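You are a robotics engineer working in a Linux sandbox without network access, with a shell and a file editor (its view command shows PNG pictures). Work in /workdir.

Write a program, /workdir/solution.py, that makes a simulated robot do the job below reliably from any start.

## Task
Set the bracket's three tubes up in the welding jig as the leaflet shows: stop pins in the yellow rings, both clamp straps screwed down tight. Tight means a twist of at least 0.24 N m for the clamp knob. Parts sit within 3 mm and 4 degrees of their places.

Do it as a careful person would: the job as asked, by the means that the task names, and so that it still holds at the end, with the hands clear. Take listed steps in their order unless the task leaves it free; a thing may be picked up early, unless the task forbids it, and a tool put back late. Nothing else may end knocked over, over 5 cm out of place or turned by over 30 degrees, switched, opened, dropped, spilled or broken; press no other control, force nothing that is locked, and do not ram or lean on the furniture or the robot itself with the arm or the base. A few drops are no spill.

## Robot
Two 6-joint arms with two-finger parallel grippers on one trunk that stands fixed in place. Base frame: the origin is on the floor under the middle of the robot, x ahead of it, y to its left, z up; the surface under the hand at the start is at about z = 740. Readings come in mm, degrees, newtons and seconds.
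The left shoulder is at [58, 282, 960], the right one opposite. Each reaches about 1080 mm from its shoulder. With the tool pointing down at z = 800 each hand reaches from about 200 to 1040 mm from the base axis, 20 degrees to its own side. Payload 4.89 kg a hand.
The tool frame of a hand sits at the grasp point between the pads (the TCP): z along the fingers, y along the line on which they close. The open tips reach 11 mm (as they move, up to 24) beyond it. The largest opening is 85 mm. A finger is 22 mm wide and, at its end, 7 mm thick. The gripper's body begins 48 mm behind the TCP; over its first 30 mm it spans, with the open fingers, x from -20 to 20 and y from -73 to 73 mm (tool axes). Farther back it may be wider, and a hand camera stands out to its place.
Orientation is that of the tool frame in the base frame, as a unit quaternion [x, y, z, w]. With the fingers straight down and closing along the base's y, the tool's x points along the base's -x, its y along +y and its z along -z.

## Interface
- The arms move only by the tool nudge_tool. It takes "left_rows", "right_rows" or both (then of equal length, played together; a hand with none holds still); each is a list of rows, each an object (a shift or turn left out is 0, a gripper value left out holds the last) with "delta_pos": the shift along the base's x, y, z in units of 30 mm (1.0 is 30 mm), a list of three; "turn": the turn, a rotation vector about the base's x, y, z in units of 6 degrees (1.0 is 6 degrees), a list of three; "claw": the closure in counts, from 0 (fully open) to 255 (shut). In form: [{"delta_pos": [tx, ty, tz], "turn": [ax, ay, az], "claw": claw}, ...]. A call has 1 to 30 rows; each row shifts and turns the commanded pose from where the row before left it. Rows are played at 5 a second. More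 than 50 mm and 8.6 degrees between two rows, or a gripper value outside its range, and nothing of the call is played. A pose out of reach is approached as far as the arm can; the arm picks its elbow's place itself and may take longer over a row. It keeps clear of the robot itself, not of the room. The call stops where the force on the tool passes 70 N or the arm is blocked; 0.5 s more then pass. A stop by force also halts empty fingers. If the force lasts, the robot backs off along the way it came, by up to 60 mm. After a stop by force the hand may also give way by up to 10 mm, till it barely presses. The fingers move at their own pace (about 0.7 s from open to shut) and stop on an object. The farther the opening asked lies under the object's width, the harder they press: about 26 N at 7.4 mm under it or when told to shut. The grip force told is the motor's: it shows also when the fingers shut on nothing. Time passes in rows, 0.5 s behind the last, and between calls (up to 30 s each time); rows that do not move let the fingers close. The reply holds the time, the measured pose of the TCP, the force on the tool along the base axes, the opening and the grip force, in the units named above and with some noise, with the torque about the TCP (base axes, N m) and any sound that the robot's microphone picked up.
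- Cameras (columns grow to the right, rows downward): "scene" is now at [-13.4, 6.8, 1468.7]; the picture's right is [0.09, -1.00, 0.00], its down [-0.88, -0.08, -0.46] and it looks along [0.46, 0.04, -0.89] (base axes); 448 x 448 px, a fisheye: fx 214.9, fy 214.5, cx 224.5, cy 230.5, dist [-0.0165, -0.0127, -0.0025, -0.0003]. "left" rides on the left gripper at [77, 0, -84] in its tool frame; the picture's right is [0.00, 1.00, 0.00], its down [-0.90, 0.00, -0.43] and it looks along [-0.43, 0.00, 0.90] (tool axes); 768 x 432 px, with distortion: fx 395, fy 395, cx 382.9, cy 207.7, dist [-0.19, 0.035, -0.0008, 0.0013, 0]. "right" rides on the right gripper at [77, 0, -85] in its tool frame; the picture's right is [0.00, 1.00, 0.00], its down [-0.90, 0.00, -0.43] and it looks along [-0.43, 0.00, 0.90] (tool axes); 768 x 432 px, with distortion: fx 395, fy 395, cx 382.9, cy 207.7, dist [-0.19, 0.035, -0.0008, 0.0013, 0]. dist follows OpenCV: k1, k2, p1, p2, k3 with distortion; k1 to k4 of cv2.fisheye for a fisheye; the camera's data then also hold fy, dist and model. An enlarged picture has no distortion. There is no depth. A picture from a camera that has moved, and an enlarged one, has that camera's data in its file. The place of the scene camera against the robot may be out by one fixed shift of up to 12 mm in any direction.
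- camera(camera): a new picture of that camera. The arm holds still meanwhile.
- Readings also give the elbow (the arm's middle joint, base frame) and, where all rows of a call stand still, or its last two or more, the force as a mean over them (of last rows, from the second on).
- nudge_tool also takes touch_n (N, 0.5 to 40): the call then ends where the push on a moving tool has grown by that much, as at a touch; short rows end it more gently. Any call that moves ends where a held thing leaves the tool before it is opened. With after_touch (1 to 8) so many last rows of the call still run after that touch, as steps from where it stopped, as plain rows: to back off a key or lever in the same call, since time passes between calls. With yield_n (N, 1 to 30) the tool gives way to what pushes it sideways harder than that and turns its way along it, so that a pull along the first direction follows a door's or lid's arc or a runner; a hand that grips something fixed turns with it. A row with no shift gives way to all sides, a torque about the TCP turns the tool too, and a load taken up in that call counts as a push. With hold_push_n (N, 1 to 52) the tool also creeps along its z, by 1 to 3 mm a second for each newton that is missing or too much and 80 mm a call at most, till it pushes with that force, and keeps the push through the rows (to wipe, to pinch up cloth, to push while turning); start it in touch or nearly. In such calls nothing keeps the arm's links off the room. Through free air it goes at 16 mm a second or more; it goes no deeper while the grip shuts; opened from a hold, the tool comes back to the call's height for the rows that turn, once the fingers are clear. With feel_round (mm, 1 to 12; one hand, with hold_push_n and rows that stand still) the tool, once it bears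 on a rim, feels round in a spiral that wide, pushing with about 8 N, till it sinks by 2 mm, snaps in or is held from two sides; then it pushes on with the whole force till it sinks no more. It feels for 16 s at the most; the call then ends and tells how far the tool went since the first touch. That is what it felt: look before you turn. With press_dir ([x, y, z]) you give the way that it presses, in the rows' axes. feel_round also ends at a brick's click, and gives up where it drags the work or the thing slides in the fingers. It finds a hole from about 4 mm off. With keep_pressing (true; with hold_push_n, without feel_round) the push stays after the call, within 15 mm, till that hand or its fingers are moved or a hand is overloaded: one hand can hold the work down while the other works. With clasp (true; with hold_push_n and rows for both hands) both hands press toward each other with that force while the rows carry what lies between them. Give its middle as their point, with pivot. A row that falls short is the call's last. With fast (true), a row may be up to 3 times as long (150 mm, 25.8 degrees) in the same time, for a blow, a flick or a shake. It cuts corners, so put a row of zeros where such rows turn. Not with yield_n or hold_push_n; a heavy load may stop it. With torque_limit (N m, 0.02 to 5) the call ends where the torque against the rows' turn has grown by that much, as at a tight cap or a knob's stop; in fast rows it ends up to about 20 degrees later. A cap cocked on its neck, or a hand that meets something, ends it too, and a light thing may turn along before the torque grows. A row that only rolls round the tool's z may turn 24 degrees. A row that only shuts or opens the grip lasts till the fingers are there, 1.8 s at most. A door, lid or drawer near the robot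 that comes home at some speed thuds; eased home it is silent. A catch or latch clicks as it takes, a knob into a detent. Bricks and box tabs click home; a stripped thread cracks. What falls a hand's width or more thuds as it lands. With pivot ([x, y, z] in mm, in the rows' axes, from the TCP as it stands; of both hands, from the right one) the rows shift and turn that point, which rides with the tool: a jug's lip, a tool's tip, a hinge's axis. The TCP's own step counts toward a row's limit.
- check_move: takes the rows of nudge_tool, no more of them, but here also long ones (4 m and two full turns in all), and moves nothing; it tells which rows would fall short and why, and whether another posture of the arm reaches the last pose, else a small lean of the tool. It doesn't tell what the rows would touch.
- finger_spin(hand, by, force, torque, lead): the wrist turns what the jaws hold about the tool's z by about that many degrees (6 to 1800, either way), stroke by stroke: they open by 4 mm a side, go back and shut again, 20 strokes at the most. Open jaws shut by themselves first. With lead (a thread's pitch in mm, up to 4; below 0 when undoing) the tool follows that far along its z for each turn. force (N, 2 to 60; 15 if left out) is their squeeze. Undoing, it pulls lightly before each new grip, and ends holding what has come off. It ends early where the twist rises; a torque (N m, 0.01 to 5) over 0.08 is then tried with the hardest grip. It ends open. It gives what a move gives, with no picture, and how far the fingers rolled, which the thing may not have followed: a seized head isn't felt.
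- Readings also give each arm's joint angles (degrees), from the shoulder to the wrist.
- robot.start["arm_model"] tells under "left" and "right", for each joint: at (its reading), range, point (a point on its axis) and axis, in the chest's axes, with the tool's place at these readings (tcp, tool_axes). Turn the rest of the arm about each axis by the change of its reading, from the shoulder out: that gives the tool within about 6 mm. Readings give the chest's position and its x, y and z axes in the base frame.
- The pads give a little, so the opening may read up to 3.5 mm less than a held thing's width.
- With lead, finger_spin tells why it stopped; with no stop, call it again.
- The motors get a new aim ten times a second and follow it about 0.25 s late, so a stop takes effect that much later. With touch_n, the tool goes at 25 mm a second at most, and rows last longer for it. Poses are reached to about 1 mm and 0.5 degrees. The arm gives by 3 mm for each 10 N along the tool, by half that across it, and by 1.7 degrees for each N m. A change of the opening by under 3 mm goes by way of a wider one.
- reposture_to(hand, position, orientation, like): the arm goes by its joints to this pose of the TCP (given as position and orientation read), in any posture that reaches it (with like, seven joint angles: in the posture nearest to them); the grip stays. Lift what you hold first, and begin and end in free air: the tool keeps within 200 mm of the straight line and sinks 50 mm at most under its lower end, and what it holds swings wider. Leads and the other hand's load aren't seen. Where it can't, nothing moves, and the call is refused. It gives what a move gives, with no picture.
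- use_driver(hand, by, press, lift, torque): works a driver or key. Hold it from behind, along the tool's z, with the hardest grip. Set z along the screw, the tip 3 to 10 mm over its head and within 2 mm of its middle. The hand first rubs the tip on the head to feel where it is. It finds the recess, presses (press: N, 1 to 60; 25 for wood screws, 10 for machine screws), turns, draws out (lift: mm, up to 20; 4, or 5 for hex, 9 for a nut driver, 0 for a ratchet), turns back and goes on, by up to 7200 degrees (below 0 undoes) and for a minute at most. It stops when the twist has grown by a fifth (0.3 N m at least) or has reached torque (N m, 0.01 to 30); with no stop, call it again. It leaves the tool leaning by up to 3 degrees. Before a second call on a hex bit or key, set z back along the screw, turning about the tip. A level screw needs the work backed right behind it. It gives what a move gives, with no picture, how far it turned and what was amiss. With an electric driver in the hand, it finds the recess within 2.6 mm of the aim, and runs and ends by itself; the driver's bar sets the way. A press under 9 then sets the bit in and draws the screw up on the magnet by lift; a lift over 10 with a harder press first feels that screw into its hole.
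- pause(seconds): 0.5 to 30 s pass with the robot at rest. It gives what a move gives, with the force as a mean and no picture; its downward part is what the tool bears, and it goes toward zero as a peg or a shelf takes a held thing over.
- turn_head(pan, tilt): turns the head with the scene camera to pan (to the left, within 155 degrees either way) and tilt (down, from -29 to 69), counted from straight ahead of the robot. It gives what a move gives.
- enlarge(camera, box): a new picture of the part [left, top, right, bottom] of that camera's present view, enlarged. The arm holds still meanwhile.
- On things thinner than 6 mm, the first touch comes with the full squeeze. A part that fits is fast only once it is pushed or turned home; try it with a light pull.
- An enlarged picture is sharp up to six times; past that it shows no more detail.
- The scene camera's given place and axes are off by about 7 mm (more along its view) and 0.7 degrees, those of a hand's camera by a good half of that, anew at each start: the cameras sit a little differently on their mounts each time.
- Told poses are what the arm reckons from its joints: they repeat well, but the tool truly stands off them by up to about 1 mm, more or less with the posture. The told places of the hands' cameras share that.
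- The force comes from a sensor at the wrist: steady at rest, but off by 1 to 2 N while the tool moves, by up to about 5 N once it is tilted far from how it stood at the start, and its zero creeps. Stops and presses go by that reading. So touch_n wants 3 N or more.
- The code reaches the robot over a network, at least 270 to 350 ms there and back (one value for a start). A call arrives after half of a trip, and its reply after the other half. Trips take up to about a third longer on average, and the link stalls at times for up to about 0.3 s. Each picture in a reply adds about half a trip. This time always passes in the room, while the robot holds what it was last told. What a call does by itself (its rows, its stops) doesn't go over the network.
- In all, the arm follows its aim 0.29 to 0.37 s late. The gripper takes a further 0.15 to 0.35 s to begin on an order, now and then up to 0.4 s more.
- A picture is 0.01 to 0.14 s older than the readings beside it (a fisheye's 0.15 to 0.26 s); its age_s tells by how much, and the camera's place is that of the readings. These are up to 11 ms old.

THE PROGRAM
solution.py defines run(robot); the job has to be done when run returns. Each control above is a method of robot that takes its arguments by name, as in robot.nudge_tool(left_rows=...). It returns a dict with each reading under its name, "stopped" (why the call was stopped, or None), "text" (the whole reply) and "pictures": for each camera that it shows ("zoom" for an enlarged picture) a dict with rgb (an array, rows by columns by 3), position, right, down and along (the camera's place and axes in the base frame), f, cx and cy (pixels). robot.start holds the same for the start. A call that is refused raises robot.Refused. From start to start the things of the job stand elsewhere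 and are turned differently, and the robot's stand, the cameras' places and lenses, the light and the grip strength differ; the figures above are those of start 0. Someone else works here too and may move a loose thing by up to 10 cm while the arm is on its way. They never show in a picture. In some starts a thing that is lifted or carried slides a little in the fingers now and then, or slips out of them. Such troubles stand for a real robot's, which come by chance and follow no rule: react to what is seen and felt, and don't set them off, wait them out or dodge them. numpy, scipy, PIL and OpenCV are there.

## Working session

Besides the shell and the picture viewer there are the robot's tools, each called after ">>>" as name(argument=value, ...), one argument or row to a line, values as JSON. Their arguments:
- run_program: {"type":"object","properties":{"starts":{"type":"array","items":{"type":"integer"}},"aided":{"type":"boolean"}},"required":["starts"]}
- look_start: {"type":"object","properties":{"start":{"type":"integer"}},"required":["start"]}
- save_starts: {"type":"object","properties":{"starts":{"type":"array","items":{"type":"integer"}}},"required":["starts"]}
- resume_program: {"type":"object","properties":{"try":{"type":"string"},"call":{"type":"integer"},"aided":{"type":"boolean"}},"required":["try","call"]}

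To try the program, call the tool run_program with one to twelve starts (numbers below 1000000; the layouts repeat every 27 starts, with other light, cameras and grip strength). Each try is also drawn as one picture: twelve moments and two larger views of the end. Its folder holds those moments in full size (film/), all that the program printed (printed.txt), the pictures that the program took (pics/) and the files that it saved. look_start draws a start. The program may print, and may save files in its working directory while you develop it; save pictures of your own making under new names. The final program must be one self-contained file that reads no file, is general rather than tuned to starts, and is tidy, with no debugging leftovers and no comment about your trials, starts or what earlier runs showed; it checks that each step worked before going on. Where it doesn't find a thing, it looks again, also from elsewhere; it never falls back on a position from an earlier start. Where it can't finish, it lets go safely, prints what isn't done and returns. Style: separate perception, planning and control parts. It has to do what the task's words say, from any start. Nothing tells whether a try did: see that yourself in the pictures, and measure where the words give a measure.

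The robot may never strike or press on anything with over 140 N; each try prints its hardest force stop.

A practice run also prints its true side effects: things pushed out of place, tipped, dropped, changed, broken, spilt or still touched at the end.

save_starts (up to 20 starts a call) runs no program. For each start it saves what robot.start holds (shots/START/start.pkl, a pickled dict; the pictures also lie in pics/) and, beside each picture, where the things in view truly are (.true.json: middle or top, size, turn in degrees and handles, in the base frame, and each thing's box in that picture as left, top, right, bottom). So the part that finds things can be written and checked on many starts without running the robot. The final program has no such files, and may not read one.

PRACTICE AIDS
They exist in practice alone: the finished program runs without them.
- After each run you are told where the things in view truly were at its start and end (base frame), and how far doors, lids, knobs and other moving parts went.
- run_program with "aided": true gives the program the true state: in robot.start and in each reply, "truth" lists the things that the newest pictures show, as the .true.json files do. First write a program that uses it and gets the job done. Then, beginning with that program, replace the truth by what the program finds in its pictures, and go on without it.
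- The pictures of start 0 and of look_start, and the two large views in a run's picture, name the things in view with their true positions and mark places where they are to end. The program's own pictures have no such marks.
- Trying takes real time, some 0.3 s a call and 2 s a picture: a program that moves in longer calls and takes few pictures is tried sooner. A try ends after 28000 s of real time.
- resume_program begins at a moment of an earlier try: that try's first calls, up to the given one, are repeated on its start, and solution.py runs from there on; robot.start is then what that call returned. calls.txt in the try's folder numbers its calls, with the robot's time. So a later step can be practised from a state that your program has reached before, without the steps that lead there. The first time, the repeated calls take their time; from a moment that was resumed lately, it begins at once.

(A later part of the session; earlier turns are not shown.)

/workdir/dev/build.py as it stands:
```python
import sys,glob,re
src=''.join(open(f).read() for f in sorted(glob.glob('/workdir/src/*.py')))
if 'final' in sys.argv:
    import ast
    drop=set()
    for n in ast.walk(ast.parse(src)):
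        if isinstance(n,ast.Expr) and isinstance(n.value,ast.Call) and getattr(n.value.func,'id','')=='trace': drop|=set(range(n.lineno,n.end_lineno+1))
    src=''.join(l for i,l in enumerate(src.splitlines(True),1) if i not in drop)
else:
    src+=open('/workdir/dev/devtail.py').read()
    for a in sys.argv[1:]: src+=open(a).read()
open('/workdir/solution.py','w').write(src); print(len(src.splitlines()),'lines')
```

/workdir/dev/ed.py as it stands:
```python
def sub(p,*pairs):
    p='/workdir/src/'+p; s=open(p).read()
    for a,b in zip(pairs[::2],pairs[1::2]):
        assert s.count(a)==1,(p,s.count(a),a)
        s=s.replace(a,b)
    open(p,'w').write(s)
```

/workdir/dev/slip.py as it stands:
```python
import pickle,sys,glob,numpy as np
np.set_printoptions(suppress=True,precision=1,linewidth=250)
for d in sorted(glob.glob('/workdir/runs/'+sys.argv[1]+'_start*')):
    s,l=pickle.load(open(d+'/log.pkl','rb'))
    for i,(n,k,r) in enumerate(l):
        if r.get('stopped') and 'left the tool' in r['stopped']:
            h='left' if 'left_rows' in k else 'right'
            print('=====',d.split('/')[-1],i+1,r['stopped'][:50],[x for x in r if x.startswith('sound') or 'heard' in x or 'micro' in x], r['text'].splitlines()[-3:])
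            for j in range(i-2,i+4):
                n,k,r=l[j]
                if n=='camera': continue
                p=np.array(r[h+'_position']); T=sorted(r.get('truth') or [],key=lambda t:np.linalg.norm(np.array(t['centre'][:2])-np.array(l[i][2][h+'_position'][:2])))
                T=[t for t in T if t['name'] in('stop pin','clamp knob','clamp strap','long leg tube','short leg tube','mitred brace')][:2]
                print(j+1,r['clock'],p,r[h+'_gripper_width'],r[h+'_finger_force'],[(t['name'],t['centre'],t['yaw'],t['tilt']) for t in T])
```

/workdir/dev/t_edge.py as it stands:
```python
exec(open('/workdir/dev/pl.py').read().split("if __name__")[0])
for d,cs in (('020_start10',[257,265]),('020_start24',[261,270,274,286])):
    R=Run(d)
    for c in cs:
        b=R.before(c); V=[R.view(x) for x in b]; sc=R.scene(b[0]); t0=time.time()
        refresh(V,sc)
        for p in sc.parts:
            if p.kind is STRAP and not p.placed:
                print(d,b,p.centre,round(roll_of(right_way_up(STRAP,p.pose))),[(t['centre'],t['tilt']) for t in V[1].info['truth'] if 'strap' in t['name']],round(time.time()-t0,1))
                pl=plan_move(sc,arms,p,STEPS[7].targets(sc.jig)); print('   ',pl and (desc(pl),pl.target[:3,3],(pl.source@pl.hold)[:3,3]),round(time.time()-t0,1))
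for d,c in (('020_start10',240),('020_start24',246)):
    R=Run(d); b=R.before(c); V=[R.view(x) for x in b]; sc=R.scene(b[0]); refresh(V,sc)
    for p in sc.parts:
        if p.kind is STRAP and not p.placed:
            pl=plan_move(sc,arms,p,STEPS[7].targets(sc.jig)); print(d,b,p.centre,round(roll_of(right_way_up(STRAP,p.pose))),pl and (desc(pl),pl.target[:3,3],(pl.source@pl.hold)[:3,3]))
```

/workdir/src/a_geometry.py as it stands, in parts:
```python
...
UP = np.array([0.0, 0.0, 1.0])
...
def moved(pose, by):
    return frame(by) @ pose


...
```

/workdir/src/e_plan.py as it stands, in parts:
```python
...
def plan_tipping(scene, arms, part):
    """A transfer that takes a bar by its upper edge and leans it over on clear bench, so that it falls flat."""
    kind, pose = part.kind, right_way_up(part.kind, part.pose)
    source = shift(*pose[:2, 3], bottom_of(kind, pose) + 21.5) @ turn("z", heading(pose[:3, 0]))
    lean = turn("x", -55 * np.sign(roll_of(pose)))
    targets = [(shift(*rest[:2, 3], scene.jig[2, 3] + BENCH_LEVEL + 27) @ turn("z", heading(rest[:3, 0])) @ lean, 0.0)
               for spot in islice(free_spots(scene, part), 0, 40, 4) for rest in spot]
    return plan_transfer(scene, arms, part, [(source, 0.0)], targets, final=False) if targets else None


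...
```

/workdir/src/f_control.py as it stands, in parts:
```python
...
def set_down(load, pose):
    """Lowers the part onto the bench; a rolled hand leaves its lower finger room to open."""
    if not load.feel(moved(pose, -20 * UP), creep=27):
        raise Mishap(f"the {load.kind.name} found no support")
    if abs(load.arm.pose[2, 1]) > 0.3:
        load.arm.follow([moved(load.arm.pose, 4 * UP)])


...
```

```bash
cd /workdir && python - <<'EOF'
exec(open('dev/ed.py').read())
sub('e_plan.py','BENCH_LEVEL + 27)','BENCH_LEVEL + 32)')
sub('f_control.py','moved(pose, -20 * UP), creep=27','moved(pose, -25 * UP), creep=32')
EOF
python dev/t_edge.py | tail -4; python dev/pl.py 2>&1 | cut -c1-330; python dev/build.py
```

```text
020_start24 [284, 286] [ 722.1 -351.3  752.9] 90 [([900.0, -157.0, 785.0], 0), ([723.0, -351.0, 752.0], 90)] 0.4
    ('r* c7 t0/55', array([ 810.9, -531.2,  772.4]), array([ 722.1, -351.1,  777. ])) 0.6
020_start10 [237, 239] [ 761.8 -378.5  752.1] 44 ('r* c7 t0/55', array([ 821.7, -500.6,  772.4]), array([ 762. , -378.5,  777. ]))
020_start24 [244, 246] [ 742.1 -378.4  751.2] 39 ('r* c7 t0/55', array([ 870.9, -531.4,  772.4]), array([ 742.3, -378.4,  776.6]))
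0 [863 -50] 5s pin:r c1 t10/10 pin:r c2 t20/20 long:r c7 t30/30 short:l c4 t20/20 brace:l c3 t10/10 pin:r* c19 t0/0 pin:r c13 t50/40 strap:r c1 t0/0 strap:r c8 t10/10 knob:r c0 t0/0 [r 0 330] knob:r c0 t0/0 [r 0 330]
1 [813 -50] 1s pin:r c0 t10/10 pin:r c0 t10/10 long:r c2 t0/0 short:l c2 t0/0 brace:l c3 t0/0 pin:r c4 t20/20 strap:r c1 t0/0 strap:r c1 t0/0 knob:r c0 t0/0 [r 0 330] knob:r c0 t0/0 [l 0 330]
2 [813   0] 1s pin:r c0 t10/10 pin:r c0 t0/0 long:l c4 t20/20 short:l c2 t0/0 brace:l c2 t0/0 pin:r c4 t20/20 strap:r c1 t0/0 strap:r c1 t0/0 knob:r c0 t0/0 [r 0 324] knob:l c0 t0/0 [r 0 330]
3 [813   0] 1s pin:r c0 t10/10 pin:r c0 t0/0 long:l c4 t20/20 short:l c2 t0/0 brace:l c2 t0/0 pin:r c6 t30/30 strap:r c1 t0/0 strap:r c4 t0/0 knob:r c0 t0/0 [r 0 324] knob:r c0 t0/0 [r 0 330]
4 [813 -50] 3s pin:r c0 t10/10 pin:r c0 t0/0 long:r c3 t10/10 short:l c2 t0/0 brace:l c3 t0/0 pin:r c1 t0/0 strap:r c1 t0/0 strap:r* c7 t0/55 strap:r c7 t55/0 knob:r c0 t0/0 [r 0 330] knob:r c0 t0/0 [l 0 330]
5 [813  50] 2s pin:r c0 t10/10 pin:r c2 t20/20 long:l c2 t10/10 short:l c2 t0/0 brace:l c2 t0/0 pin:r c8 t40/40 strap:r c4 t0/0 strap:l c8 t10/10 knob:r c0 t0/0 [r 0 330] knob:r c0 t0/0 [l 0 330]
6 [813  50] 3s pin:r c0 t10/10 pin:r c4 t30/30 long:l c2 t10/10 short:l c2 t0/0 brace:l c2 t0/0 pin:l c13 t50/40 strap:r c1 t11/0 strap:r c5 t0/0 knob:r c0 t0/0 [r 0 330] knob:r c0 t0/0 [l 0 330]
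7 [813 -50] 2s pin:r c0 t10/10 pin:r c0 t0/0 long:l c6 t30/30 short:l c2 t0/0 brace:l c2 t0/0 pin:r c4 t20/20 strap:r c1 t0/0 strap:r c4 t0/0 knob:r c0 t0/0 [r 0 330] knob:r c0 t0/0 [l 0 330]
8 [863 100] 1s pin:r c4 t30/30 pin:r c4 t20/20 long:l c5 t20/20 short:l c4 t20/20 brace:l c2 t0/0 pin:r c4 t20/20 strap:r c1 t10/10 strap:r c2 t10/10 knob:r c0 t10/10 [r 10 90] knob:r c1 t10/10 [l 0 330]
9 [813  50] 2s pin:r c0 t10/10 pin:r c1 t10/10 long:l c2 t10/10 short:l c2 t0/0 brace:l c2 t0/0 pin:r c2 t0/0 strap:r c4 t0/0 strap:r c4 t0/0 knob:r c0 t0/0 [r 0 330] knob:r c0 t0/0 [l 0 330]
10 [813 -50] 3s pin:r c0 t10/10 pin:r c0 t0/0 long:r c5 t20/20 short:l c2 t0/0 brace:l c2 t0/0 pin:r c2 t0/0 strap:r c2 t0/0 strap:r* c7 t0/55 strap:r c7 t55/0 knob:r c0 t0/0 [r 0 330] knob:r c0 t0/0 [l 0 330]
11 [913 100] 1s pin:l c7 t30/30 pin:r c7 t30/30 long:l c18 t20/22 short:l c2 t0/0 brace:l c3 t10/10 pin:r c6 t30/30 strap:r c3 t20/20 strap:l c6 t10/10 knob:r c2 t20/20 [r 25 84] knob:r c3 t20/20 [l 0 330]
12 [813 100] 5s pin:r c2 t20/20 pin:r c3 t20/20 long:l c2 t0/0 short:l c2 t0/0 brace:l c2 t0/0 pin:l c19 t40/50 strap:r c1 t0/0 strap:r c2 t0/0 knob:r c0 t0/0 [r 0 324] knob:r c0 t0/0 [l 0 330]
13 [863  50] 1s pin:r c2 t20/20 pin:r c2 t20/20 long:l c8 t30/30 short:l c2 t0/0 brace:l c2 t0/0 pin:r c12 t40/40 strap:r c1 t10/10 strap:r c1 t0/0 knob:r c0 t10/10 [r 5 120] knob:r c0 t0/0 [l 0 330]
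14 [863  50] 2s pin:r c2 t20/20 pin:r c2 t20/20 long:l c8 t30/30 short:l c2 t0/0 brace:l c2 t0/0 pin:l c12 t50/40 strap:r c2 t10/10 strap:r c5 t0/0 knob:r c0 t10/10 [r 5 120] knob:r c0 t0/0 [l 0 330]
15 [863  50] 1s pin:r c2 t20/20 pin:l c0 t10/10 long:l c8 t30/30 short:l c2 t0/0 brace:l c2 t0/0 pin:r c3 t10/10 strap:r c2 t10/10 strap:r c2 t0/10 knob:r c0 t10/10 [r 5 120] knob:r c3 t20/20 [l 0 330]
16 [813 100] 2s pin:l c0 t10/10 pin:r c3 t20/20 long:l c2 t0/0 short:l c11 t30/30 brace:l c2 t0/0 pin:l c6 t30/30 strap:r c1 t0/0 strap:r c4 t0/0 knob:r c0 t0/0 [r 0 324] knob:l c0 t0/0 [l 0 330]
17 [813   0] 2s pin:r c0 t10/10 pin:r c0 t10/10 long:l c4 t20/20 short:l c2 t0/0 brace:l c2 t0/0 pin:r c4 t20/20 strap:r c1 t0/0 strap:r c5 t10/10 knob:r c0 t0/0 [r 0 324] knob:r c0 t0/0 [r 0 330]
18 [813 -50] 1s pin:r c0 t10/10 pin:r c0 t0/0 long:l c6 t30/30 short:l c3 t10/10 brace:l c2 t0/0 pin:r c1 t0/0 strap:r c1 t0/0 strap:r c4 t0/0 knob:r c0 t0/0 [r 0 330] knob:r c0 t0/0 [l 0 330]
19 [813   0] 1s pin:r c0 t10/10 pin:r c0 t0/0 long:l c4 t20/20 short:l c2 t0/0 brace:l c2 t0/0 pin:r c1 t0/0 strap:r c1 t0/0 strap:r c1 t0/0 knob:r c0 t0/0 [r 0 324] knob:r c0 t0/0 [r 0 330]
20 [813   0] 2s pin:r c0 t10/10 pin:r c2 t20/20 long:l c4 t20/20 short:l c2 t0/0 brace:l c2 t0/0 pin:r c12 t50/40 strap:r c1 t0/0 strap:r c1 t0/0 knob:r c0 t0/0 [r 0 324] knob:r c5 t30/30 [r 0 330]
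21 [813   0] 1s pin:r c0 t10/10 pin:r c0 t0/0 long:l c4 t20/20 short:l c3 t10/10 brace:l c2 t0/0 pin:r c3 t10/10 strap:r c1 t0/10 strap:r c2 t0/0 knob:r c0 t0/0 [r 0 324] knob:r c2 t20/20 [r 0 330]
22 [813  50] 4s pin:r c0 t10/10 pin:r c1 t10/10 long:l c3 t10/10 short:l c2 t0/0 brace:l c2 t0/0 pin:r c4 t20/20 strap:r c4 t0/0 strap:r c8 t0/0 knob:r c0 t0/0 [r 0 330] knob:r c0 t10/10 [l 0 330]
23 [863 -50] 1s pin:r c1 t10/10 pin:r c0 t0/0 long:l c18 t30/31 short:l c2 t0/0 brace:l c2 t10/10 pin:r c7 t30/30 strap:r c1 t0/0 strap:r c1 t1/10 knob:r c0 t0/0 [r 0 330] knob:r c0 t10/10 [r 0 330]
24 [863 -50] 3s pin:r c1 t10/10 pin:r c0 t0/0 long:r c11 t40/40 short:l c2 t0/0 brace:l c2 t10/10 pin:r c3 t10/10 strap:r c1 t0/0 strap:r* c7 t0/55 strap:r c7 t55/0 knob:r c0 t0/0 [r 0 330] knob:r c13 t40/40 [r 0 330]
25 [863   0] 5s pin:r c2 t20/20 pin:r c0 t10/10 long:l c12 t40/40 short:l c2 t0/0 brace:l c3 t0/0 pin:r c3 t10/10 strap:r c1 t0/0 strap:r* c7 t0/55 strap:r c7 t55/0 knob:r c0 t0/0 [r 0 324] knob:r c0 t0/0 [l 0 330]
26 [863  50] 1s pin:r c2 t20/20 pin:r c2 t20/20 long:l c8 t30/30 short:l c2 t0/0 brace:l c2 t0/0 pin:r c6 t30/30 strap:r c1 t10/10 strap:r c1 t0/0 knob:r c0 t10/10 [r 5 120] knob:r c6 t30/30 [l 0 330]
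1935 lines
```

>>> run_program(
  starts=[10,24,4,25,7,9,16,22],
  aided=true,
)

```text
start 10: the program ran to its end; ended at 1299 s after 471 calls; force stops 0; side effects: none; picture: runs/021_start10/film.png
truly, at the start (base frame, mm): long leg tube middle [835.0, 158.0, 752.0], turned 171.0 degrees; short leg tube middle [918.0, 375.0, 752.0], turned -36.0 degrees; mitred brace middle [836.0, 234.0, 752.0], turned -5.0 degrees; stop pin middle [873.0, -386.0, 764.0], turned 70.0 degrees; stop pin middle [737.0, -445.0, 764.0], turned -154.0 degrees; stop pin middle [672.0, -284.0, 764.0], turned 161.0 degrees; clamp strap middle [758.0, -285.0, 758.0], turned 0.0 degrees; clamp strap middle [762.0, -378.0, 752.0], turned 0.0 degrees; clamp knob middle [654.0, -486.0, 752.0], turned -116.0 degrees; clamp knob middle [767.0, -237.0, 752.0], turned 171.0 degrees
truly, at the end (base frame, mm): long leg tube middle [888.0, -63.0, 768.0], turned -90.0 degrees; short leg tube middle [788.0, 50.0, 768.0], turned 0.0 degrees; mitred brace middle [831.0, -7.0, 768.0], turned -45.0 degrees; stop pin middle [813.0, -25.0, 766.0], turned 111.0 degrees; stop pin middle [763.0, 75.0, 766.0], turned -114.0 degrees; stop pin middle [913.0, -125.0, 766.0], turned 177.0 degrees; clamp strap middle [851.0, -156.0, 785.0], turned 0.0 degrees; clamp strap middle [728.0, 12.0, 785.0], turned 90.0 degrees; clamp knob middle [851.0, -157.0, 801.0], turned -111.0 degrees; clamp knob middle [728.0, 13.0, 801.0], turned 169.0 degrees
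Trouble: the short tube has been moved.
Trouble: the short tube is no longer where it was.
The bracket is set up and both knobs are tight.

start 24: the program ran to its end; ended at 1233 s after 453 calls; force stops 0; side effects: none; picture: runs/021_start24/film.png
truly, at the start (base frame, mm): long leg tube middle [885.0, 184.0, 752.0], turned 179.0 degrees; short leg tube middle [810.0, 342.0, 752.0], turned -13.0 degrees; mitred brace middle [765.0, 260.0, 752.0], turned 13.0 degrees; stop pin middle [724.0, -271.0, 764.0], turned -7.0 degrees; stop pin middle [807.0, -428.0, 764.0], turned 122.0 degrees; stop pin middle [986.0, -227.0, 764.0], turned -118.0 degrees; clamp strap middle [808.0, -289.0, 758.0], turned -2.0 degrees; clamp strap middle [743.0, -378.0, 751.0], turned -6.0 degrees; clamp knob middle [747.0, -463.0, 752.0], turned 98.0 degrees; clamp knob middle [1114.0, -299.0, 752.0], turned -40.0 degrees
truly, at the end (base frame, mm): long leg tube middle [938.0, -63.0, 768.0], turned -90.0 degrees; short leg tube middle [838.0, 50.0, 768.0], turned -1.0 degrees; mitred brace middle [881.0, -7.0, 768.0], turned -45.0 degrees; stop pin middle [963.0, -125.0, 766.0], turned 0.0 degrees; stop pin middle [863.0, -25.0, 766.0], turned -33.0 degrees; stop pin middle [813.0, 75.0, 766.0], turned -100.0 degrees; clamp strap middle [900.0, -157.0, 785.0], turned 0.0 degrees; clamp strap middle [778.0, 12.0, 785.0], turned 90.0 degrees; clamp knob middle [900.0, -157.0, 801.0], turned 106.0 degrees; clamp knob middle [778.0, 12.0, 801.0], turned 27.0 degrees
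Trouble: the stop pin is no longer where it was.
Trouble: the fingers shut to 0 mm, which is not the clamp strap.
The bracket is set up and both knobs are tight.

start 4: the program ran to its end; ended at 1215 s after 444 calls; force stops 0; side effects: none; picture: runs/021_start4/film.png
truly, at the start (base frame, mm): long leg tube middle [744.0, 211.0, 752.0], turned 173.0 degrees; short leg tube middle [788.0, 328.0, 752.0], turned 167.0 degrees; mitred brace middle [659.0, -9.0, 752.0], turned -78.0 degrees; stop pin middle [849.0, -264.0, 764.0], turned -13.0 degrees; stop pin middle [634.0, -157.0, 764.0], turned 117.0 degrees; stop pin middle [932.0, -497.0, 764.0], turned -120.0 degrees; clamp strap middle [753.0, -291.0, 758.0], turned 1.0 degrees; clamp strap middle [697.0, -374.0, 751.0], turned -20.0 degrees; clamp knob middle [694.0, -223.0, 752.0], turned -84.0 degrees; clamp knob middle [809.0, -468.0, 752.0], turned 69.0 degrees
truly, at the end (base frame, mm): long leg tube middle [888.0, -63.0, 768.0], turned -90.0 degrees; short leg tube middle [788.0, 50.0, 768.0], turned 180.0 degrees; mitred brace middle [831.0, -7.0, 768.0], turned -44.0 degrees; stop pin middle [763.0, 75.0, 766.0], turned 18.0 degrees; stop pin middle [813.0, -25.0, 766.0], turned 149.0 degrees; stop pin middle [913.0, -125.0, 766.0], turned -88.0 degrees; clamp strap middle [850.0, -157.0, 785.0], turned 0.0 degrees; clamp strap middle [728.0, 12.0, 785.0], turned 90.0 degrees; clamp knob middle [728.0, 12.0, 801.0], turned -162.0 degrees; clamp knob middle [850.0, -157.0, 801.0], turned 60.0 degrees
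Trouble: the fingers shut to 0 mm, which is not the clamp strap.
The bracket is set up and both knobs are tight.

start 25: the program ran to its end; ended at 1349 s after 482 calls; force stops 0; side effects: none; picture: runs/021_start25/film.png
truly, at the start (base frame, mm): long leg tube middle [876.0, 215.0, 752.0], turned 164.0 degrees; short leg tube middle [944.0, 396.0, 752.0], turned 176.0 degrees; mitred brace middle [770.0, 323.0, 752.0], turned -179.0 degrees; stop pin middle [741.0, -369.0, 764.0], turned -59.0 degrees; stop pin middle [929.0, -421.0, 764.0], turned 147.0 degrees; stop pin middle [901.0, -222.0, 764.0], turned -167.0 degrees; clamp strap middle [766.0, -201.0, 751.0], turned 21.0 degrees; clamp strap middle [804.0, -309.0, 758.0], turned 0.0 degrees; clamp knob middle [863.0, -376.0, 752.0], turned -113.0 degrees; clamp knob middle [796.0, -475.0, 752.0], turned 68.0 degrees
truly, at the end (base frame, mm): long leg tube middle [938.0, -13.0, 768.0], turned 90.0 degrees; short leg tube middle [838.0, 100.0, 768.0], turned 180.0 degrees; mitred brace middle [881.0, 43.0, 768.0], turned -45.0 degrees; stop pin middle [963.0, -75.0, 766.0], turned -36.0 degrees; stop pin middle [863.0, 25.0, 766.0], turned -159.0 degrees; stop pin middle [813.0, 125.0, 766.0], turned -145.0 degrees; clamp strap middle [778.0, 62.0, 785.0], turned -90.0 degrees; clamp strap middle [901.0, -108.0, 785.0], turned -1.0 degrees; clamp knob middle [900.0, -107.0, 801.0], turned -123.0 degrees; clamp knob middle [778.0, 62.0, 801.0], turned 64.0 degrees
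Trouble: the fingers shut to 0 mm, which is not the clamp strap.
Trouble: the fingers met something on their way to the clamp strap.
Trouble: the fingers met something on their way to the clamp strap.
Trouble: the fingers met something on their way to the clamp strap.
The bracket is set up and both knobs are tight.

start 7: the program ran to its end; ended at 1147 s after 440 calls; force stops 0; side effects: none; picture: runs/021_start7/film.png
truly, at the start (base frame, mm): long leg tube middle [868.0, 153.0, 752.0], turned -18.0 degrees; short leg tube middle [881.0, 281.0, 752.0], turned -24.0 degrees; mitred brace middle [672.0, 225.0, 752.0], turned 118.0 degrees; stop pin middle [967.0, -117.0, 764.0], turned -19.0 degrees; stop pin middle [846.0, -304.0, 764.0], turned 130.0 degrees; stop pin middle [747.0, -412.0, 764.0], turned -46.0 degrees; clamp strap middle [668.0, -249.0, 744.0], turned 8.0 degrees; clamp strap middle [764.0, -362.0, 758.0], turned 1.0 degrees; clamp knob middle [703.0, -511.0, 752.0], turned 137.0 degrees; clamp knob middle [637.0, -474.0, 752.0], turned 140.0 degrees
truly, at the end (base frame, mm): long leg tube middle [888.0, -63.0, 768.0], turned -90.0 degrees; short leg tube middle [788.0, 50.0, 768.0], turned -1.0 degrees; mitred brace middle [830.0, -6.0, 768.0], turned -44.0 degrees; stop pin middle [813.0, -25.0, 766.0], turned 18.0 degrees; stop pin middle [913.0, -125.0, 766.0], turned 147.0 degrees; stop pin middle [763.0, 75.0, 766.0], turned -11.0 degrees; clamp strap middle [728.0, 13.0, 785.0], turned 90.0 degrees; clamp strap middle [850.0, -157.0, 785.0], turned 0.0 degrees; clamp knob middle [728.0, 12.0, 801.0], turned 137.0 degrees; clamp knob middle [850.0, -157.0, 801.0], turned 161.0 degrees
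The bracket is set up and both knobs are tight.

start 9: the program ran to its end; ended at 1223 s after 466 calls; force stops 0; side effects: none; picture: runs/021_start9/film.png
truly, at the start (base frame, mm): long leg tube middle [833.0, 258.0, 752.0], turned -10.0 degrees; short leg tube middle [907.0, 486.0, 752.0], turned -125.0 degrees; mitred brace middle [795.0, 349.0, 752.0], turned 178.0 degrees; stop pin middle [659.0, -274.0, 764.0], turned 106.0 degrees; stop pin middle [951.0, -406.0, 764.0], turned -54.0 degrees; stop pin middle [777.0, -386.0, 764.0], turned -173.0 degrees; clamp strap middle [765.0, -139.0, 744.0], turned -8.0 degrees; clamp strap middle [812.0, -287.0, 744.0], turned -2.0 degrees; clamp knob middle [918.0, -144.0, 752.0], turned -56.0 degrees; clamp knob middle [702.0, -352.0, 752.0], turned -34.0 degrees
truly, at the end (base frame, mm): long leg tube middle [888.0, 37.0, 768.0], turned -90.0 degrees; short leg tube middle [788.0, 150.0, 768.0], turned 180.0 degrees; mitred brace middle [831.0, 93.0, 768.0], turned -45.0 degrees; stop pin middle [813.0, 74.0, 766.0], turned 148.0 degrees; stop pin middle [763.0, 175.0, 766.0], turned -15.0 degrees; stop pin middle [914.0, -26.0, 766.0], turned -146.0 degrees; clamp strap middle [729.0, 112.0, 785.0], turned 90.0 degrees; clamp strap middle [851.0, -57.0, 785.0], turned 0.0 degrees; clamp knob middle [728.0, 112.0, 801.0], turned -118.0 degrees; clamp knob middle [850.0, -57.0, 801.0], turned -43.0 degrees
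Trouble: the short tube slipped out of the fingers.
The bracket is set up and both knobs are tight.

start 16: the program ran to its end; ended at 432 s after 173 calls; force stops 0; side effects: none; picture: runs/021_start16/film.png
truly, at the start (base frame, mm): long leg tube middle [818.0, 309.0, 752.0], turned -171.0 degrees; short leg tube middle [978.0, 478.0, 752.0], turned -91.0 degrees; mitred brace middle [829.0, 422.0, 752.0], turned 1.0 degrees; stop pin middle [982.0, 19.0, 764.0], turned 16.0 degrees; stop pin middle [714.0, -289.0, 764.0], turned -117.0 degrees; stop pin middle [644.0, -166.0, 764.0], turned 56.0 degrees; clamp strap middle [703.0, -91.0, 744.0], turned -10.0 degrees; clamp strap middle [758.0, -195.0, 758.0], turned 0.0 degrees; clamp knob middle [612.0, -57.0, 752.0], turned -123.0 degrees; clamp knob middle [845.0, -104.0, 752.0], turned 91.0 degrees
truly, at the end (base frame, mm): long leg tube middle [888.0, 87.0, 768.0], turned 90.0 degrees; short leg tube middle [1060.0, 473.0, 752.0], turned -91.0 degrees; mitred brace middle [829.0, 422.0, 752.0], turned 1.0 degrees; stop pin middle [763.0, 224.0, 766.0], turned 22.0 degrees; stop pin middle [714.0, -289.0, 764.0], turned -117.0 degrees; stop pin middle [914.0, 24.0, 766.0], turned 80.0 degrees; clamp strap middle [703.0, -91.0, 744.0], turned -10.0 degrees; clamp strap middle [758.0, -195.0, 758.0], turned 0.0 degrees; clamp knob middle [612.0, -57.0, 752.0], turned -123.0 degrees; clamp knob middle [845.0, -104.0, 752.0], turned 91.0 degrees
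Trouble: the short tube has been moved.
Trouble: the short tube is no longer where it was.
Trouble: there is no way to grip the short tube.
Trouble: there is no way to grip the short tube.
Trouble: there is no way to grip the short tube.
Trouble: there is no way to grip the short tube.
Trouble: there is no way to grip the short tube.
Trouble: there is no way to grip the short tube.
Trouble: there is no way to grip the short tube.
Trouble: there is no way to grip the short tube.
Trouble: there is no way to grip the short tube.
Trouble: there is no way to grip the short tube.
Not done: short tube, brace, stop pin for the brace, strap on the long tube, strap on the short tube, knob on the long tube's strap, knob on the short tube's strap.

start 22: the program ran to its end; ended at 1334 s after 472 calls; force stops 0; side effects: none; picture: runs/021_start22/film.png
truly, at the start (base frame, mm): long leg tube middle [760.0, 242.0, 752.0], turned -171.0 degrees; short leg tube middle [875.0, 511.0, 752.0], turned -94.0 degrees; mitred brace middle [870.0, 326.0, 752.0], turned -10.0 degrees; stop pin middle [848.0, -298.0, 764.0], turned 169.0 degrees; stop pin middle [703.0, -416.0, 764.0], turned 2.0 degrees; stop pin middle [955.0, -14.0, 764.0], turned -20.0 degrees; clamp strap middle [804.0, -144.0, 744.0], turned -6.0 degrees; clamp strap middle [744.0, -291.0, 744.0], turned -12.0 degrees; clamp knob middle [639.0, -36.0, 752.0], turned -19.0 degrees; clamp knob middle [979.0, -227.0, 752.0], turned 146.0 degrees
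truly, at the end (base frame, mm): long leg tube middle [888.0, 37.0, 768.0], turned 90.0 degrees; short leg tube middle [788.0, 150.0, 768.0], turned 180.0 degrees; mitred brace middle [831.0, 93.0, 768.0], turned -44.0 degrees; stop pin middle [913.0, -26.0, 766.0], turned -178.0 degrees; stop pin middle [763.0, 175.0, 766.0], turned 46.0 degrees; stop pin middle [813.0, 74.0, 766.0], turned 2.0 degrees; clamp strap middle [729.0, 113.0, 785.0], turned -90.0 degrees; clamp strap middle [850.0, -56.0, 785.0], turned 0.0 degrees; clamp knob middle [850.0, -57.0, 801.0], turned -57.0 degrees; clamp knob middle [728.0, 112.0, 801.0], turned 116.0 degrees
Trouble: the brace has been moved.
Trouble: the brace is no longer where it was.
Trouble: the brace slipped out of the fingers.
The bracket is set up and both knobs are tight.
```

```bash
cd /workdir && for s in 10 24 4 25; do echo "--- $s"; awk '/== strap on the long/{f=1} /== knob/{f=0} f' runs/021_start$s/trace.txt | grep -v "in hand\|sits\|placed\|STOP" | cut -c1-230; done; for r in 018 019 020 021; do python dev/moves.py $r; done
```

```text
--- 10
[226] == strap on the long tube 563.3
[232] pick clamp strap [ 757.4 -285.6  758.2] 0 right True 1.7 tilt 0 corr [ 0.5  0.5 -0. ] 0.99 TRUE-this [ 0.2  0.1 -0.2] yaw -0 tilt 0
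[236] close True 1.0 [25.  78.9 24.9 78.4] [ 0.2 -0.1 -0.1]
[251] == strap on the short tube 621.2
[257] pick clamp strap [ 761.9 -378.6  752.1] 44 right False 6.9 tilt 0 corr [ 0.3  0.  -0.2] 1.0 TRUE-this [-0.2  0.6 -0.4] yaw -0 tilt 44
[260] close True 1.0 [22.6 85.9 25.5 81.5] [ 0.3  0.  -0.2]
[269] == strap on the short tube 669.2
[275] pick clamp strap [ 822.4 -515.7  744.2] 0 right True 4.0 tilt 0 corr [ 0.1 -0.3  0. ] 0.99 TRUE-this [ 0.5  1.  -0.3] yaw 0 tilt 0
[278] close True 1.0 [25.  81.1 24.9 80.6] [ 0.4  0.2 -0.1]
--- 24
[217] == strap on the long tube 543.8
[223] pick clamp strap [ 807.1 -290.   758.5] 0 right True 1.1 tilt 0 corr [ 0.3  0.2 -0.1] 1.0 TRUE-this [ 0.7  0.8 -0.4] yaw 1 tilt 0
[226] close True 1.0 [25.  81.8 24.9 81.1] [ 0.1  0.  -0.2]
[242] == strap on the short tube 602.2
[248] pick clamp strap [ 742.1 -378.4  751.2] 38 right False 6.9 tilt 0 corr [ 0.1  0.1 -0.2] 1.0 TRUE-this [ 0.8  0.3 -0.1] yaw 0 tilt 39
[251] close True 1.0 [23.2 86.9 26.4 82. ] [0.2 0.1 0. ]
[252] PRINT Trouble: the fingers shut to 0 mm, which is not the clamp strap.
[255] == strap on the short tube 633.6
[265] pick clamp strap [ 740.5 -386.9  744.5] 0 right True 4.0 tilt 0 corr [ 0.4 -0.3 -0.1] 1.0 TRUE-this [ 1.   1.2 -0.4] yaw 0 tilt 0
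[268] close True 1.0 [25.  81.7 24.9 80.9] [ 0.3  0.2 -0.2]
--- 4
[204] == strap on the long tube 514.3
[210] pick clamp strap [ 753.1 -291.3  758. ] 0 right True 1.1 tilt 0 corr [0.5 0.2 0.1] 1.0 TRUE-this [-0.6  0.1 -0.1] yaw 0 tilt 0
[213] close True 1.0 [25.  81.5 24.9 81.8] [ 0.   0.3 -0.1]
[227] == strap on the short tube 567.8
[233] pick clamp strap [ 697.2 -374.1  750.6] 36 right False 7.2 tilt 0 corr [ 0.8 -0.2 -0.1] 1.0 TRUE-this [-1.   0.2  0.1] yaw 0 tilt 36
[236] close True 1.0 [22.8 87.8 25.9 83.1] [-0.1  0.  -0.1]
[237] PRINT Trouble: the fingers shut to 0 mm, which is not the clamp strap.
[240] == strap on the short tube 598.4
[250] pick clamp strap [ 693.8 -383.1  744. ] 0 right True 4.0 tilt 0 corr [0.6 0.  0. ] 1.0 TRUE-this [-0.4  0.1 -0. ] yaw 1 tilt 0
[253] close True 1.0 [25.  81.7 24.9 82.1] [ 0.1 -0.  -0.1]
--- 25
[208] == strap on the long tube 535.4
[214] pick clamp strap [ 804.2 -309.5  758. ] 0 right True 0.8 tilt 0 corr [ 0.6 -0.1 -0.2] 1.0 TRUE-this [-0.9  0.6  0.2] yaw 0 tilt 0
[217] close True 1.0 [25.  81.4 24.9 82. ] [ 0.2  0.4 -0.2]
[233] == strap on the short tube 598.1
[239] pick clamp strap [ 766.4 -201.6  752.1] 41 right False 7.4 tilt 0 corr [-0.  -0.2 -0.4] 0.99 TRUE-this [-0.4  0.7 -0.7] yaw 0 tilt 39
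[242] close True 1.0 [22.5 84.5 25.8 89.4] [ 0.   0.1 -0.5]
[243] PRINT Trouble: the fingers shut to 0 mm, which is not the clamp strap.
[246] == strap on the short tube 632.9
[256] pick clamp strap [ 763.3 -194.6  744. ] 0 right True 7.6 tilt 0 corr [ 0.5 -0.2 -0.1] 0.98 TRUE-this [-0.9 -0.1  0.1] yaw 0 tilt 0
[259] PRINT Trouble: the fingers met something on their way to the clamp strap.
[261] == strap on the short tube 668.2
[267] pick clamp strap [ 763.4 -194.6  744. ] 0 right True 7.7 tilt 0 corr [ 0.9 -0.4 -0.1] 1.0 TRUE-this [-1.3 -0.   0. ] yaw 0 tilt 0
[269] PRINT Trouble: the fingers met something on their way to the clamp strap.
[271] == strap on the short tube 695.3
[277] pick clamp strap [ 763.4 -194.6  744. ] 0 right True 7.6 tilt 0 corr [ 0.9 -0.1 -0.2] 0.99 TRUE-this [-1.2 -0.3  0.1] yaw 0 tilt 0
[279] PRINT Trouble: the fingers met something on their way to the clamp strap.
[281] == strap on the short tube 722.6
[287] pick clamp strap [ 763.4 -194.6  744. ] 0 right True 7.9 tilt 10 corr [ 0.8 -0.3 -0.2] 0.99 TRUE-this [-1.2 -0.1  0.1] yaw 0 tilt 0
[290] close True 1.0 [ 0.  70.5 24.9 70.8] [-0.1  0.1 -0.1]
/018_start0 206 520.4 stop pin [ 696. -191.  752.] -> [ 692. -193.  752.] dist 4 hand at [ 694. -202.  794.] 43
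/018_start4 241 617.7 clamp strap [ 697. -374.  751.] -> [ 652. -408.  744.] dist 57 hand at [ 698. -374.  765.] 14
019_start13 128 330.3 short leg tube [896. 486. 752.] -> [938. 443. 752.] dist 60 hand at [902. 484. 837.] 85
019_start13 130 334.6 short leg tube [938. 443. 752.] -> [955. 426. 752.] dist 24 hand at [920. 477. 864.] 119
019_start23 121 320.4 long leg tube [936. 222. 752.] -> [1014.  166.  752.] dist 96 hand at [922. 223. 774.] 26
021_start10 128 336.8 short leg tube [918. 375. 752.] -> [902. 323. 752.] dist 54 hand at [923. 370. 767.] 17
021_start16 125 304.6 short leg tube [978. 478. 752.] -> [1060.  473.  752.] dist 82 hand at [977. 485. 768.] 18
021_start22 160 418.4 mitred brace [870. 326. 752.] -> [876. 387. 752.] dist 61 hand at [871. 327. 836.] 84
021_start22 162 422.7 mitred brace [876. 387. 752.] -> [879. 424. 752.] dist 37 hand at [898. 322. 857.] 125
021_start24 66 178.8 stop pin [ 807. -428.  764.] -> [ 854. -410.  752.] dist 52 hand at [ 775. -435.  848.] 90
```

```bash
cd /workdir && cat dev/calls.py; python dev/slip.py 021 | cut -c1-250; python dev/sum.py 021 | cut -c1-220 | head -80
```

```text
import pickle,sys,numpy as np
np.set_printoptions(suppress=True,precision=1,linewidth=250)
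s,l=pickle.load(open('/workdir/runs/'+sys.argv[1]+'/log.pkl','rb')); a,b=int(sys.argv[2]),int(sys.argv[3])
last={}
for i,(n,k,r) in enumerate(l,1):
    if n=='camera':
        if a<=i<=b: print(i,'camera',k)
        continue
    h='left' if 'left_rows' in k or k.get('hand')=='left' else 'right'
    p=np.array(r[h+'_position'])
    if a<=i<=b:
        rows=k.get(h+'_rows',[]); d=sum((np.array(x.get('delta_pos',[0,0,0]))*30 for x in rows),np.zeros(3)); t=sum((np.array(x.get('turn',[0,0,0]))*6 for x in rows),np.zeros(3))
        print(i,h[0],n[:5],len(rows),'cmd',d,t,{x:y for x,y in k.items() if 'rows' not in x},[x['claw'] for x in rows if 'claw' in x][:1],'got',p-last.get(h,p),'at',p,'F',r[h+'_wrist_force'],'T',r[h+'_torque'],'w',r[h+'_gripper_width'],'j6',r[h+'_joint angles'][-1],(r['stopped'] or '')[:60].replace('stopped in ',''))
        if 'text' in sys.argv: print('     ',r['text'][:600])
    for h in ('left','right'): last[h]=np.array(r[h+'_position'])
===== 021_start22 177 stopped in row 9 (left hand): the held thing left  [] ['chest axes: [[1.0, -0.0008, -0.0002], [0.0008, 1.0, -0.0007], [0.0002, 0.0007, 1.0]]', 'head pan, tilt: [13.6, 57.1]', 'stopped in row 9 (left hand): the held thing left th
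175 451.2 [878.6 425.3 767.5] 24.8 40.6 [('mitred brace', [879.0, 425.0, 753.0], -13.0, 0), ('stop pin', [763.0, 175.0, 766.0], 46.0, 0)]
176 453.3 [878.9 425.6 783.2] 24.8 40.6 [('mitred brace', [879.0, 425.0, 768.0], -13.0, 0), ('stop pin', [763.0, 175.0, 766.0], 46.0, 0)]
177 455.9 [877.  309.6 859.8] 0.0 31.1 [('mitred brace', [880.0, 433.0, 752.0], -13.0, 0), ('stop pin', [763.0, 175.0, 766.0], 46.0, 0)]
178 457.6 [877.  312.  861.3] 9.9 0.1 [('mitred brace', [880.0, 433.0, 752.0], -13.0, 0), ('stop pin', [763.0, 175.0, 766.0], 46.0, 0)]
179 460.1 [876.4 313.9 888.1] 9.9 0.1 [('mitred brace', [880.0, 433.0, 752.0], -13.0, 0), ('stop pin', [763.0, 175.0, 766.0], 46.0, 0)]
180 461.5 [875.9 315.9 919.9] 9.9 0.1 [('mitred brace', [880.0, 433.0, 752.0], -13.0, 0), ('stop pin', [763.0, 175.0, 766.0], 46.0, 0)]
===== 021_start9 144 stopped in row 9 (left hand): the held thing left  [] ['chest axes: [[1.0, -0.0005, 0.0002], [0.0005, 1.0, 0.0008], [-0.0002, -0.0008, 1.0]]', 'head pan, tilt: [-4.2, 41.7]', 'stopped in row 9 (left hand): the held thing left the
142 352.4 [910.5 491.2 767.4] 25.2 44.4 [('mitred brace', [795.0, 349.0, 752.0], 178.0, 0), ('short leg tube', [907.0, 487.0, 752.0], -125.0, 0)]
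143 354.2 [910.3 491.7 782.9] 25.2 44.7 [('mitred brace', [795.0, 349.0, 752.0], 178.0, 0), ('short leg tube', [906.0, 488.0, 768.0], -125.0, 0)]
144 356.7 [885.2 368.  861.2] 0.0 34.2 [('mitred brace', [795.0, 349.0, 752.0], 178.0, 0), ('short leg tube', [908.0, 488.0, 752.0], -135.0, 0)]
145 358.1 [885.1 370.  861.6] 10.0 0.1 [('mitred brace', [795.0, 349.0, 752.0], 178.0, 0), ('short leg tube', [908.0, 488.0, 752.0], -135.0, 0)]
146 360.4 [885.2 372.  886.4] 10.0 0.1 [('mitred brace', [795.0, 349.0, 752.0], 178.0, 0), ('short leg tube', [908.0, 488.0, 752.0], -135.0, 0)]
147 361.7 [885.6 374.  916.6] 10.0 0.1 [('mitred brace', [795.0, 349.0, 752.0], 178.0, 0), ('short leg tube', [908.0, 488.0, 752.0], -135.0, 0)]
===== 021_start10
[102] in hand True 0.91 [-0.7  0.  -0.3] [ 0.1 -0.2 -0.2] jig [-0.2  0.3  0.6] TRUE-this [0.4 1.6 0.4] yaw 0 tilt 0
[129] close False 0.0 [  0.  108.9   0.  109. ] [0. 0. 0.]
[129] PRINT Trouble: the short tube has been moved.
[135] PRINT Trouble: the short tube is no longer where it was.
[257] pick clamp strap [ 761.9 -378.6  752.1] 44 right False 6.9 tilt 0 corr [ 0.3  0.  -0.2] 1.0 TRUE-this [-0.2  0.6 -0.4] yaw -0 tilt 44
[296] sits short tube True 0.91 [-2.6  0.1  1.8] [-0.1  0.  -0.1] TRUE-this [ 0.3  0.6 -0.2] yaw 0 tilt 0
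[301] sits stop pin True 0.98 [ 0.   0.2 -2.8] [-0.1 -0.  -0. ] TRUE-this [ 0.4  0.6 -0.2] yaw 0 tilt 0
   screw 2171:-0.15 0.20 0.23 0.34 0.40 0.43 Fmax 7
   screw 2175:-0.17 0.13 0.18 0.19 0.29 0.38 0.40 0.44 Fmax 5
[470] sits short tube True 0.96 [-2.   0.8 -0.5] [-0.6 -0.5 -0.3] TRUE-this [ 0.3  0.6 -0.2] yaw 0 tilt 0
[470] sits stop pin True 0.94 [ 0.3  0.3 -2.5] [-0.1 -0.1  0. ] TRUE-this [ 0.4  0.6 -0.2] yaw 0 tilt 0
[471] PRINT The bracket is set up and both knobs are tight.
===== 021_start16
[126] close False 0.0 [ 0.  92.1 24.  92.1] [0. 0. 0.]
[126] PRINT Trouble: the short tube has been moved.
[132] PRINT Trouble: the short tube is no longer where it was.
[136] PRINT Trouble: there is no way to grip the short tube.
[140] PRINT Trouble: there is no way to grip the short tube.
[144] PRINT Trouble: there is no way to grip the short tube.
[148] PRINT Trouble: there is no way to grip the short tube.
[152] PRINT Trouble: there is no way to grip the short tube.
[156] PRINT Trouble: there is no way to grip the short tube.
[160] PRINT Trouble: there is no way to grip the short tube.
[164] PRINT Trouble: there is no way to grip the short tube.
[168] PRINT Trouble: there is no way to grip the short tube.
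[172] PRINT Trouble: there is no way to grip the short tube.
[173] PRINT Not done: short tube, brace, stop pin for the brace, strap on the long tube, strap on the short tube, knob on the long tube's strap, knob on the short tube's strap.
===== 021_start22
[54] in hand True 0.98 [0.2 0.1 0.3] [-0.   0.2 -0. ] jig [-0.1  0.5  0.8] TRUE-this [-1.6 -1.6 -0.5] yaw 0 tilt 0
[106] in hand True 0.73 [ 0.3 -0.  -0.5] [-0.1  0.1 -0.4] jig [-0.3 -0.3 -0.5] TRUE-this [-0.1 -0.2  0.3] yaw 1 tilt 0
[117] placed [-3.1 -0.6  2.5] [-0.9 -2.6  0.6]
[124] sits long tube True 0.99 [-2.5  0.3 -0.9] [-0.1  0.1 -0.1] TRUE-this [-3.8 -0.9 -0.1] yaw -0 tilt 0
[161] pick brace [870.9 326.9 752.6] 0 left True 1.7 tilt 0 corr [0. 0. 0.] 0.0 TRUE-this [ 8.1 97.1 -0.1] yaw -3 tilt 0
[161] PRINT Trouble: the brace has been moved.
[165] PRINT Trouble: the brace is no longer where it was.
[177] STOP stopped in row 9 (left hand): the held thing left the tool
[177] PRINT Trouble: the brace slipped out of the fingers.
[231] in hand True 1.0 [-0.1 -0.3  0.2] [-0.2  0.1  0. ] jig [-0.2  0.1  0.8] TRUE-this [-0.5 -1.7 -0. ] yaw 0 tilt 0
[297] sits stop pin True 0.97 [ 0.1  0.5 -2.8] [-0.   0.   0.1] TRUE-this [-0.8 -1.4 -0.1] yaw 0 tilt 0
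[310] in hand True 0.87 [-0.1  0.3  0.1] [ 0.  -0.1  0.1] jig [-0.2  0.3  1. ] TRUE-this [-1.9 -0.7 -0. ] yaw 0 tilt 1
   screw 2173:-0.15 0.21 0.20 0.30 0.40 0.45 Fmax 13
[394] in hand True 0.99 [0.5 0.  0.4] [-0.1  0.1 -0.8] jig [-0.   0.1  0.9] TRUE-this [-0.8 -1.5 -0.8] yaw 0 tilt 0
   screw 2185:-0.15 0.17 0.18 0.22 0.31 0.35 0.36 0.28 0.16 0.43 Fmax 10
[472] PRINT The bracket is set up and both knobs are tight.
===== 021_start24
[70] PRINT Trouble: the stop pin is no longer where it was.
[197] close True 0.77 [28.6 13.  28.5 19.5] [ 0.7  0.4 -0.1]
[202] in hand True 0.99 [-0.7 -0.7 -0.2] [ 0.4 -0.3  0. ] jig [0. 0. 0.] TRUE-this [1.4 0.8 0.5] yaw 0 tilt 0
[248] pick clamp strap [ 742.1 -378.4  751.2] 38 right False 6.9 tilt 0 corr [ 0.1  0.1 -0.2] 1.0 TRUE-this [ 0.8  0.3 -0.1] yaw 0 tilt 39
[252] PRINT Trouble: the fingers shut to 0 mm, which is not the clamp strap.
[286] sits short tube True 0.9 [-1.8  0.9  0.2] [-0.3 -0.4 -0.2] TRUE-this [ 0.5  1.2 -0.5] yaw -1 tilt 0
[286] sits stop pin True 0.97 [ 0.5  0.5 -2.9] [-0.1 -0.1 -0. ] TRUE-this [ 0.7  1.3 -0.5] yaw 0 tilt 0
   screw 2215:-0.24 0.26 0.32 0.43 Fmax 8
   screw 2183:-0.14 0.18 0.23 0.27 0.35 0.41 0.51 Fmax 10
[452] sits stop pin True 0.98 [-0.   0.6 -2.6] [-0.   0.1  0.1] TRUE-this [ 0.7  1.3 -0.5] yaw 0 tilt 0
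[453] PRINT The bracket is set up and both knobs are tight.
===== 021_start25
[239] pick clamp strap [ 766.4 -201.6  752.1] 41 right False 7.4 tilt 0 corr [-0.  -0.2 -0.4] 0.99 TRUE-this [-0.4  0.7 -0.7] yaw 0 tilt 39
[243] PRINT Trouble: the fingers shut to 0 mm, which is not the clamp strap.
[259] PRINT Trouble: the fingers met something on their way to the clamp strap.
[269] PRINT Trouble: the fingers met something on their way to the clamp strap.
[279] PRINT Trouble: the fingers met something on their way to the clamp strap.
[294] in hand True 1.0 [ 0.2  0.5 -0.4] [-0.1  0.  -0.2] jig [0. 0. 0.] TRUE-this [-1.5  0.6 -1.5] yaw 0 tilt 3
[309] sits brace True 0.93 [-0.3 -0.5  2.5] [0.7 0.9 0.1] TRUE-this [-1.8  0.2 -0. ] yaw 0 tilt 0
[328] placed [-1.1 -1.   2.7] [-0.9 -3.3  0.6]
   screw 2187:-0.18 0.21 0.24 0.34 0.47 Fmax 12
[406] in hand True 0.95 [-0.4  0.1 -0.2] [-0.   0.1 -6.9] jig [ 0.1 -0.   0.2] TRUE-this [-2.   0.4  0. ] yaw 0 tilt 0
   screw 2172:-0.15 0.13 0.12 0.18 0.22 0.26 0.33 0.41 0.46 Fmax 8
[481] sits brace True 0.96 [-0.5 -0.4  3.3] [-0.6 -0.4 -0.9] TRUE-this [-1.8  0.2 -0. ] yaw 0 tilt 0
[481] sits stop pin True 1.0 [ 0.1  0.4 -3.3] [-0. -0.  0.] TRUE-this [-1.1  0.8 -0. ] yaw 0 tilt 0
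[482] PRINT The bracket is set up and both knobs are tight.
===== 021_start4
[103] in hand True 0.9 [ 0.3 -0.   0.1] [-0.7  0.1 -0.1] jig [-0.1  0.3  0.7] TRUE-this [ 0.1 -2.  -0.5] yaw 0 tilt 0
[161] in hand True 0.86 [-0.   0.2  0. ] [ 0.4  0.5 -0.6] jig [0.  0.2 0.1] TRUE-this [ 0.5 -1.6  0.2] yaw 1 tilt 0
[171] placed [-1.6  1.2  1.1] [ 0.9 -3.1  2.4]
[233] pick clamp strap [ 697.2 -374.1  750.6] 36 right False 7.2 tilt 0 corr [ 0.8 -0.2 -0.1] 1.0 TRUE-this [-1.   0.2  0.1] yaw 0 tilt 36
[237] PRINT Trouble: the fingers shut to 0 mm, which is not the clamp strap.
[274] sits short tube True 0.94 [-2.   0.4  0.5] [-0.  -0.5 -0.1] TRUE-this [-0.8  0.3 -0. ] yaw 0 tilt 0
[274] sits stop pin True 0.98 [ 1.   0.8 -2.6] [-0.1 -0.  -0. ] TRUE-this [-0.6  0.4 -0. ] yaw 0 tilt 0
```

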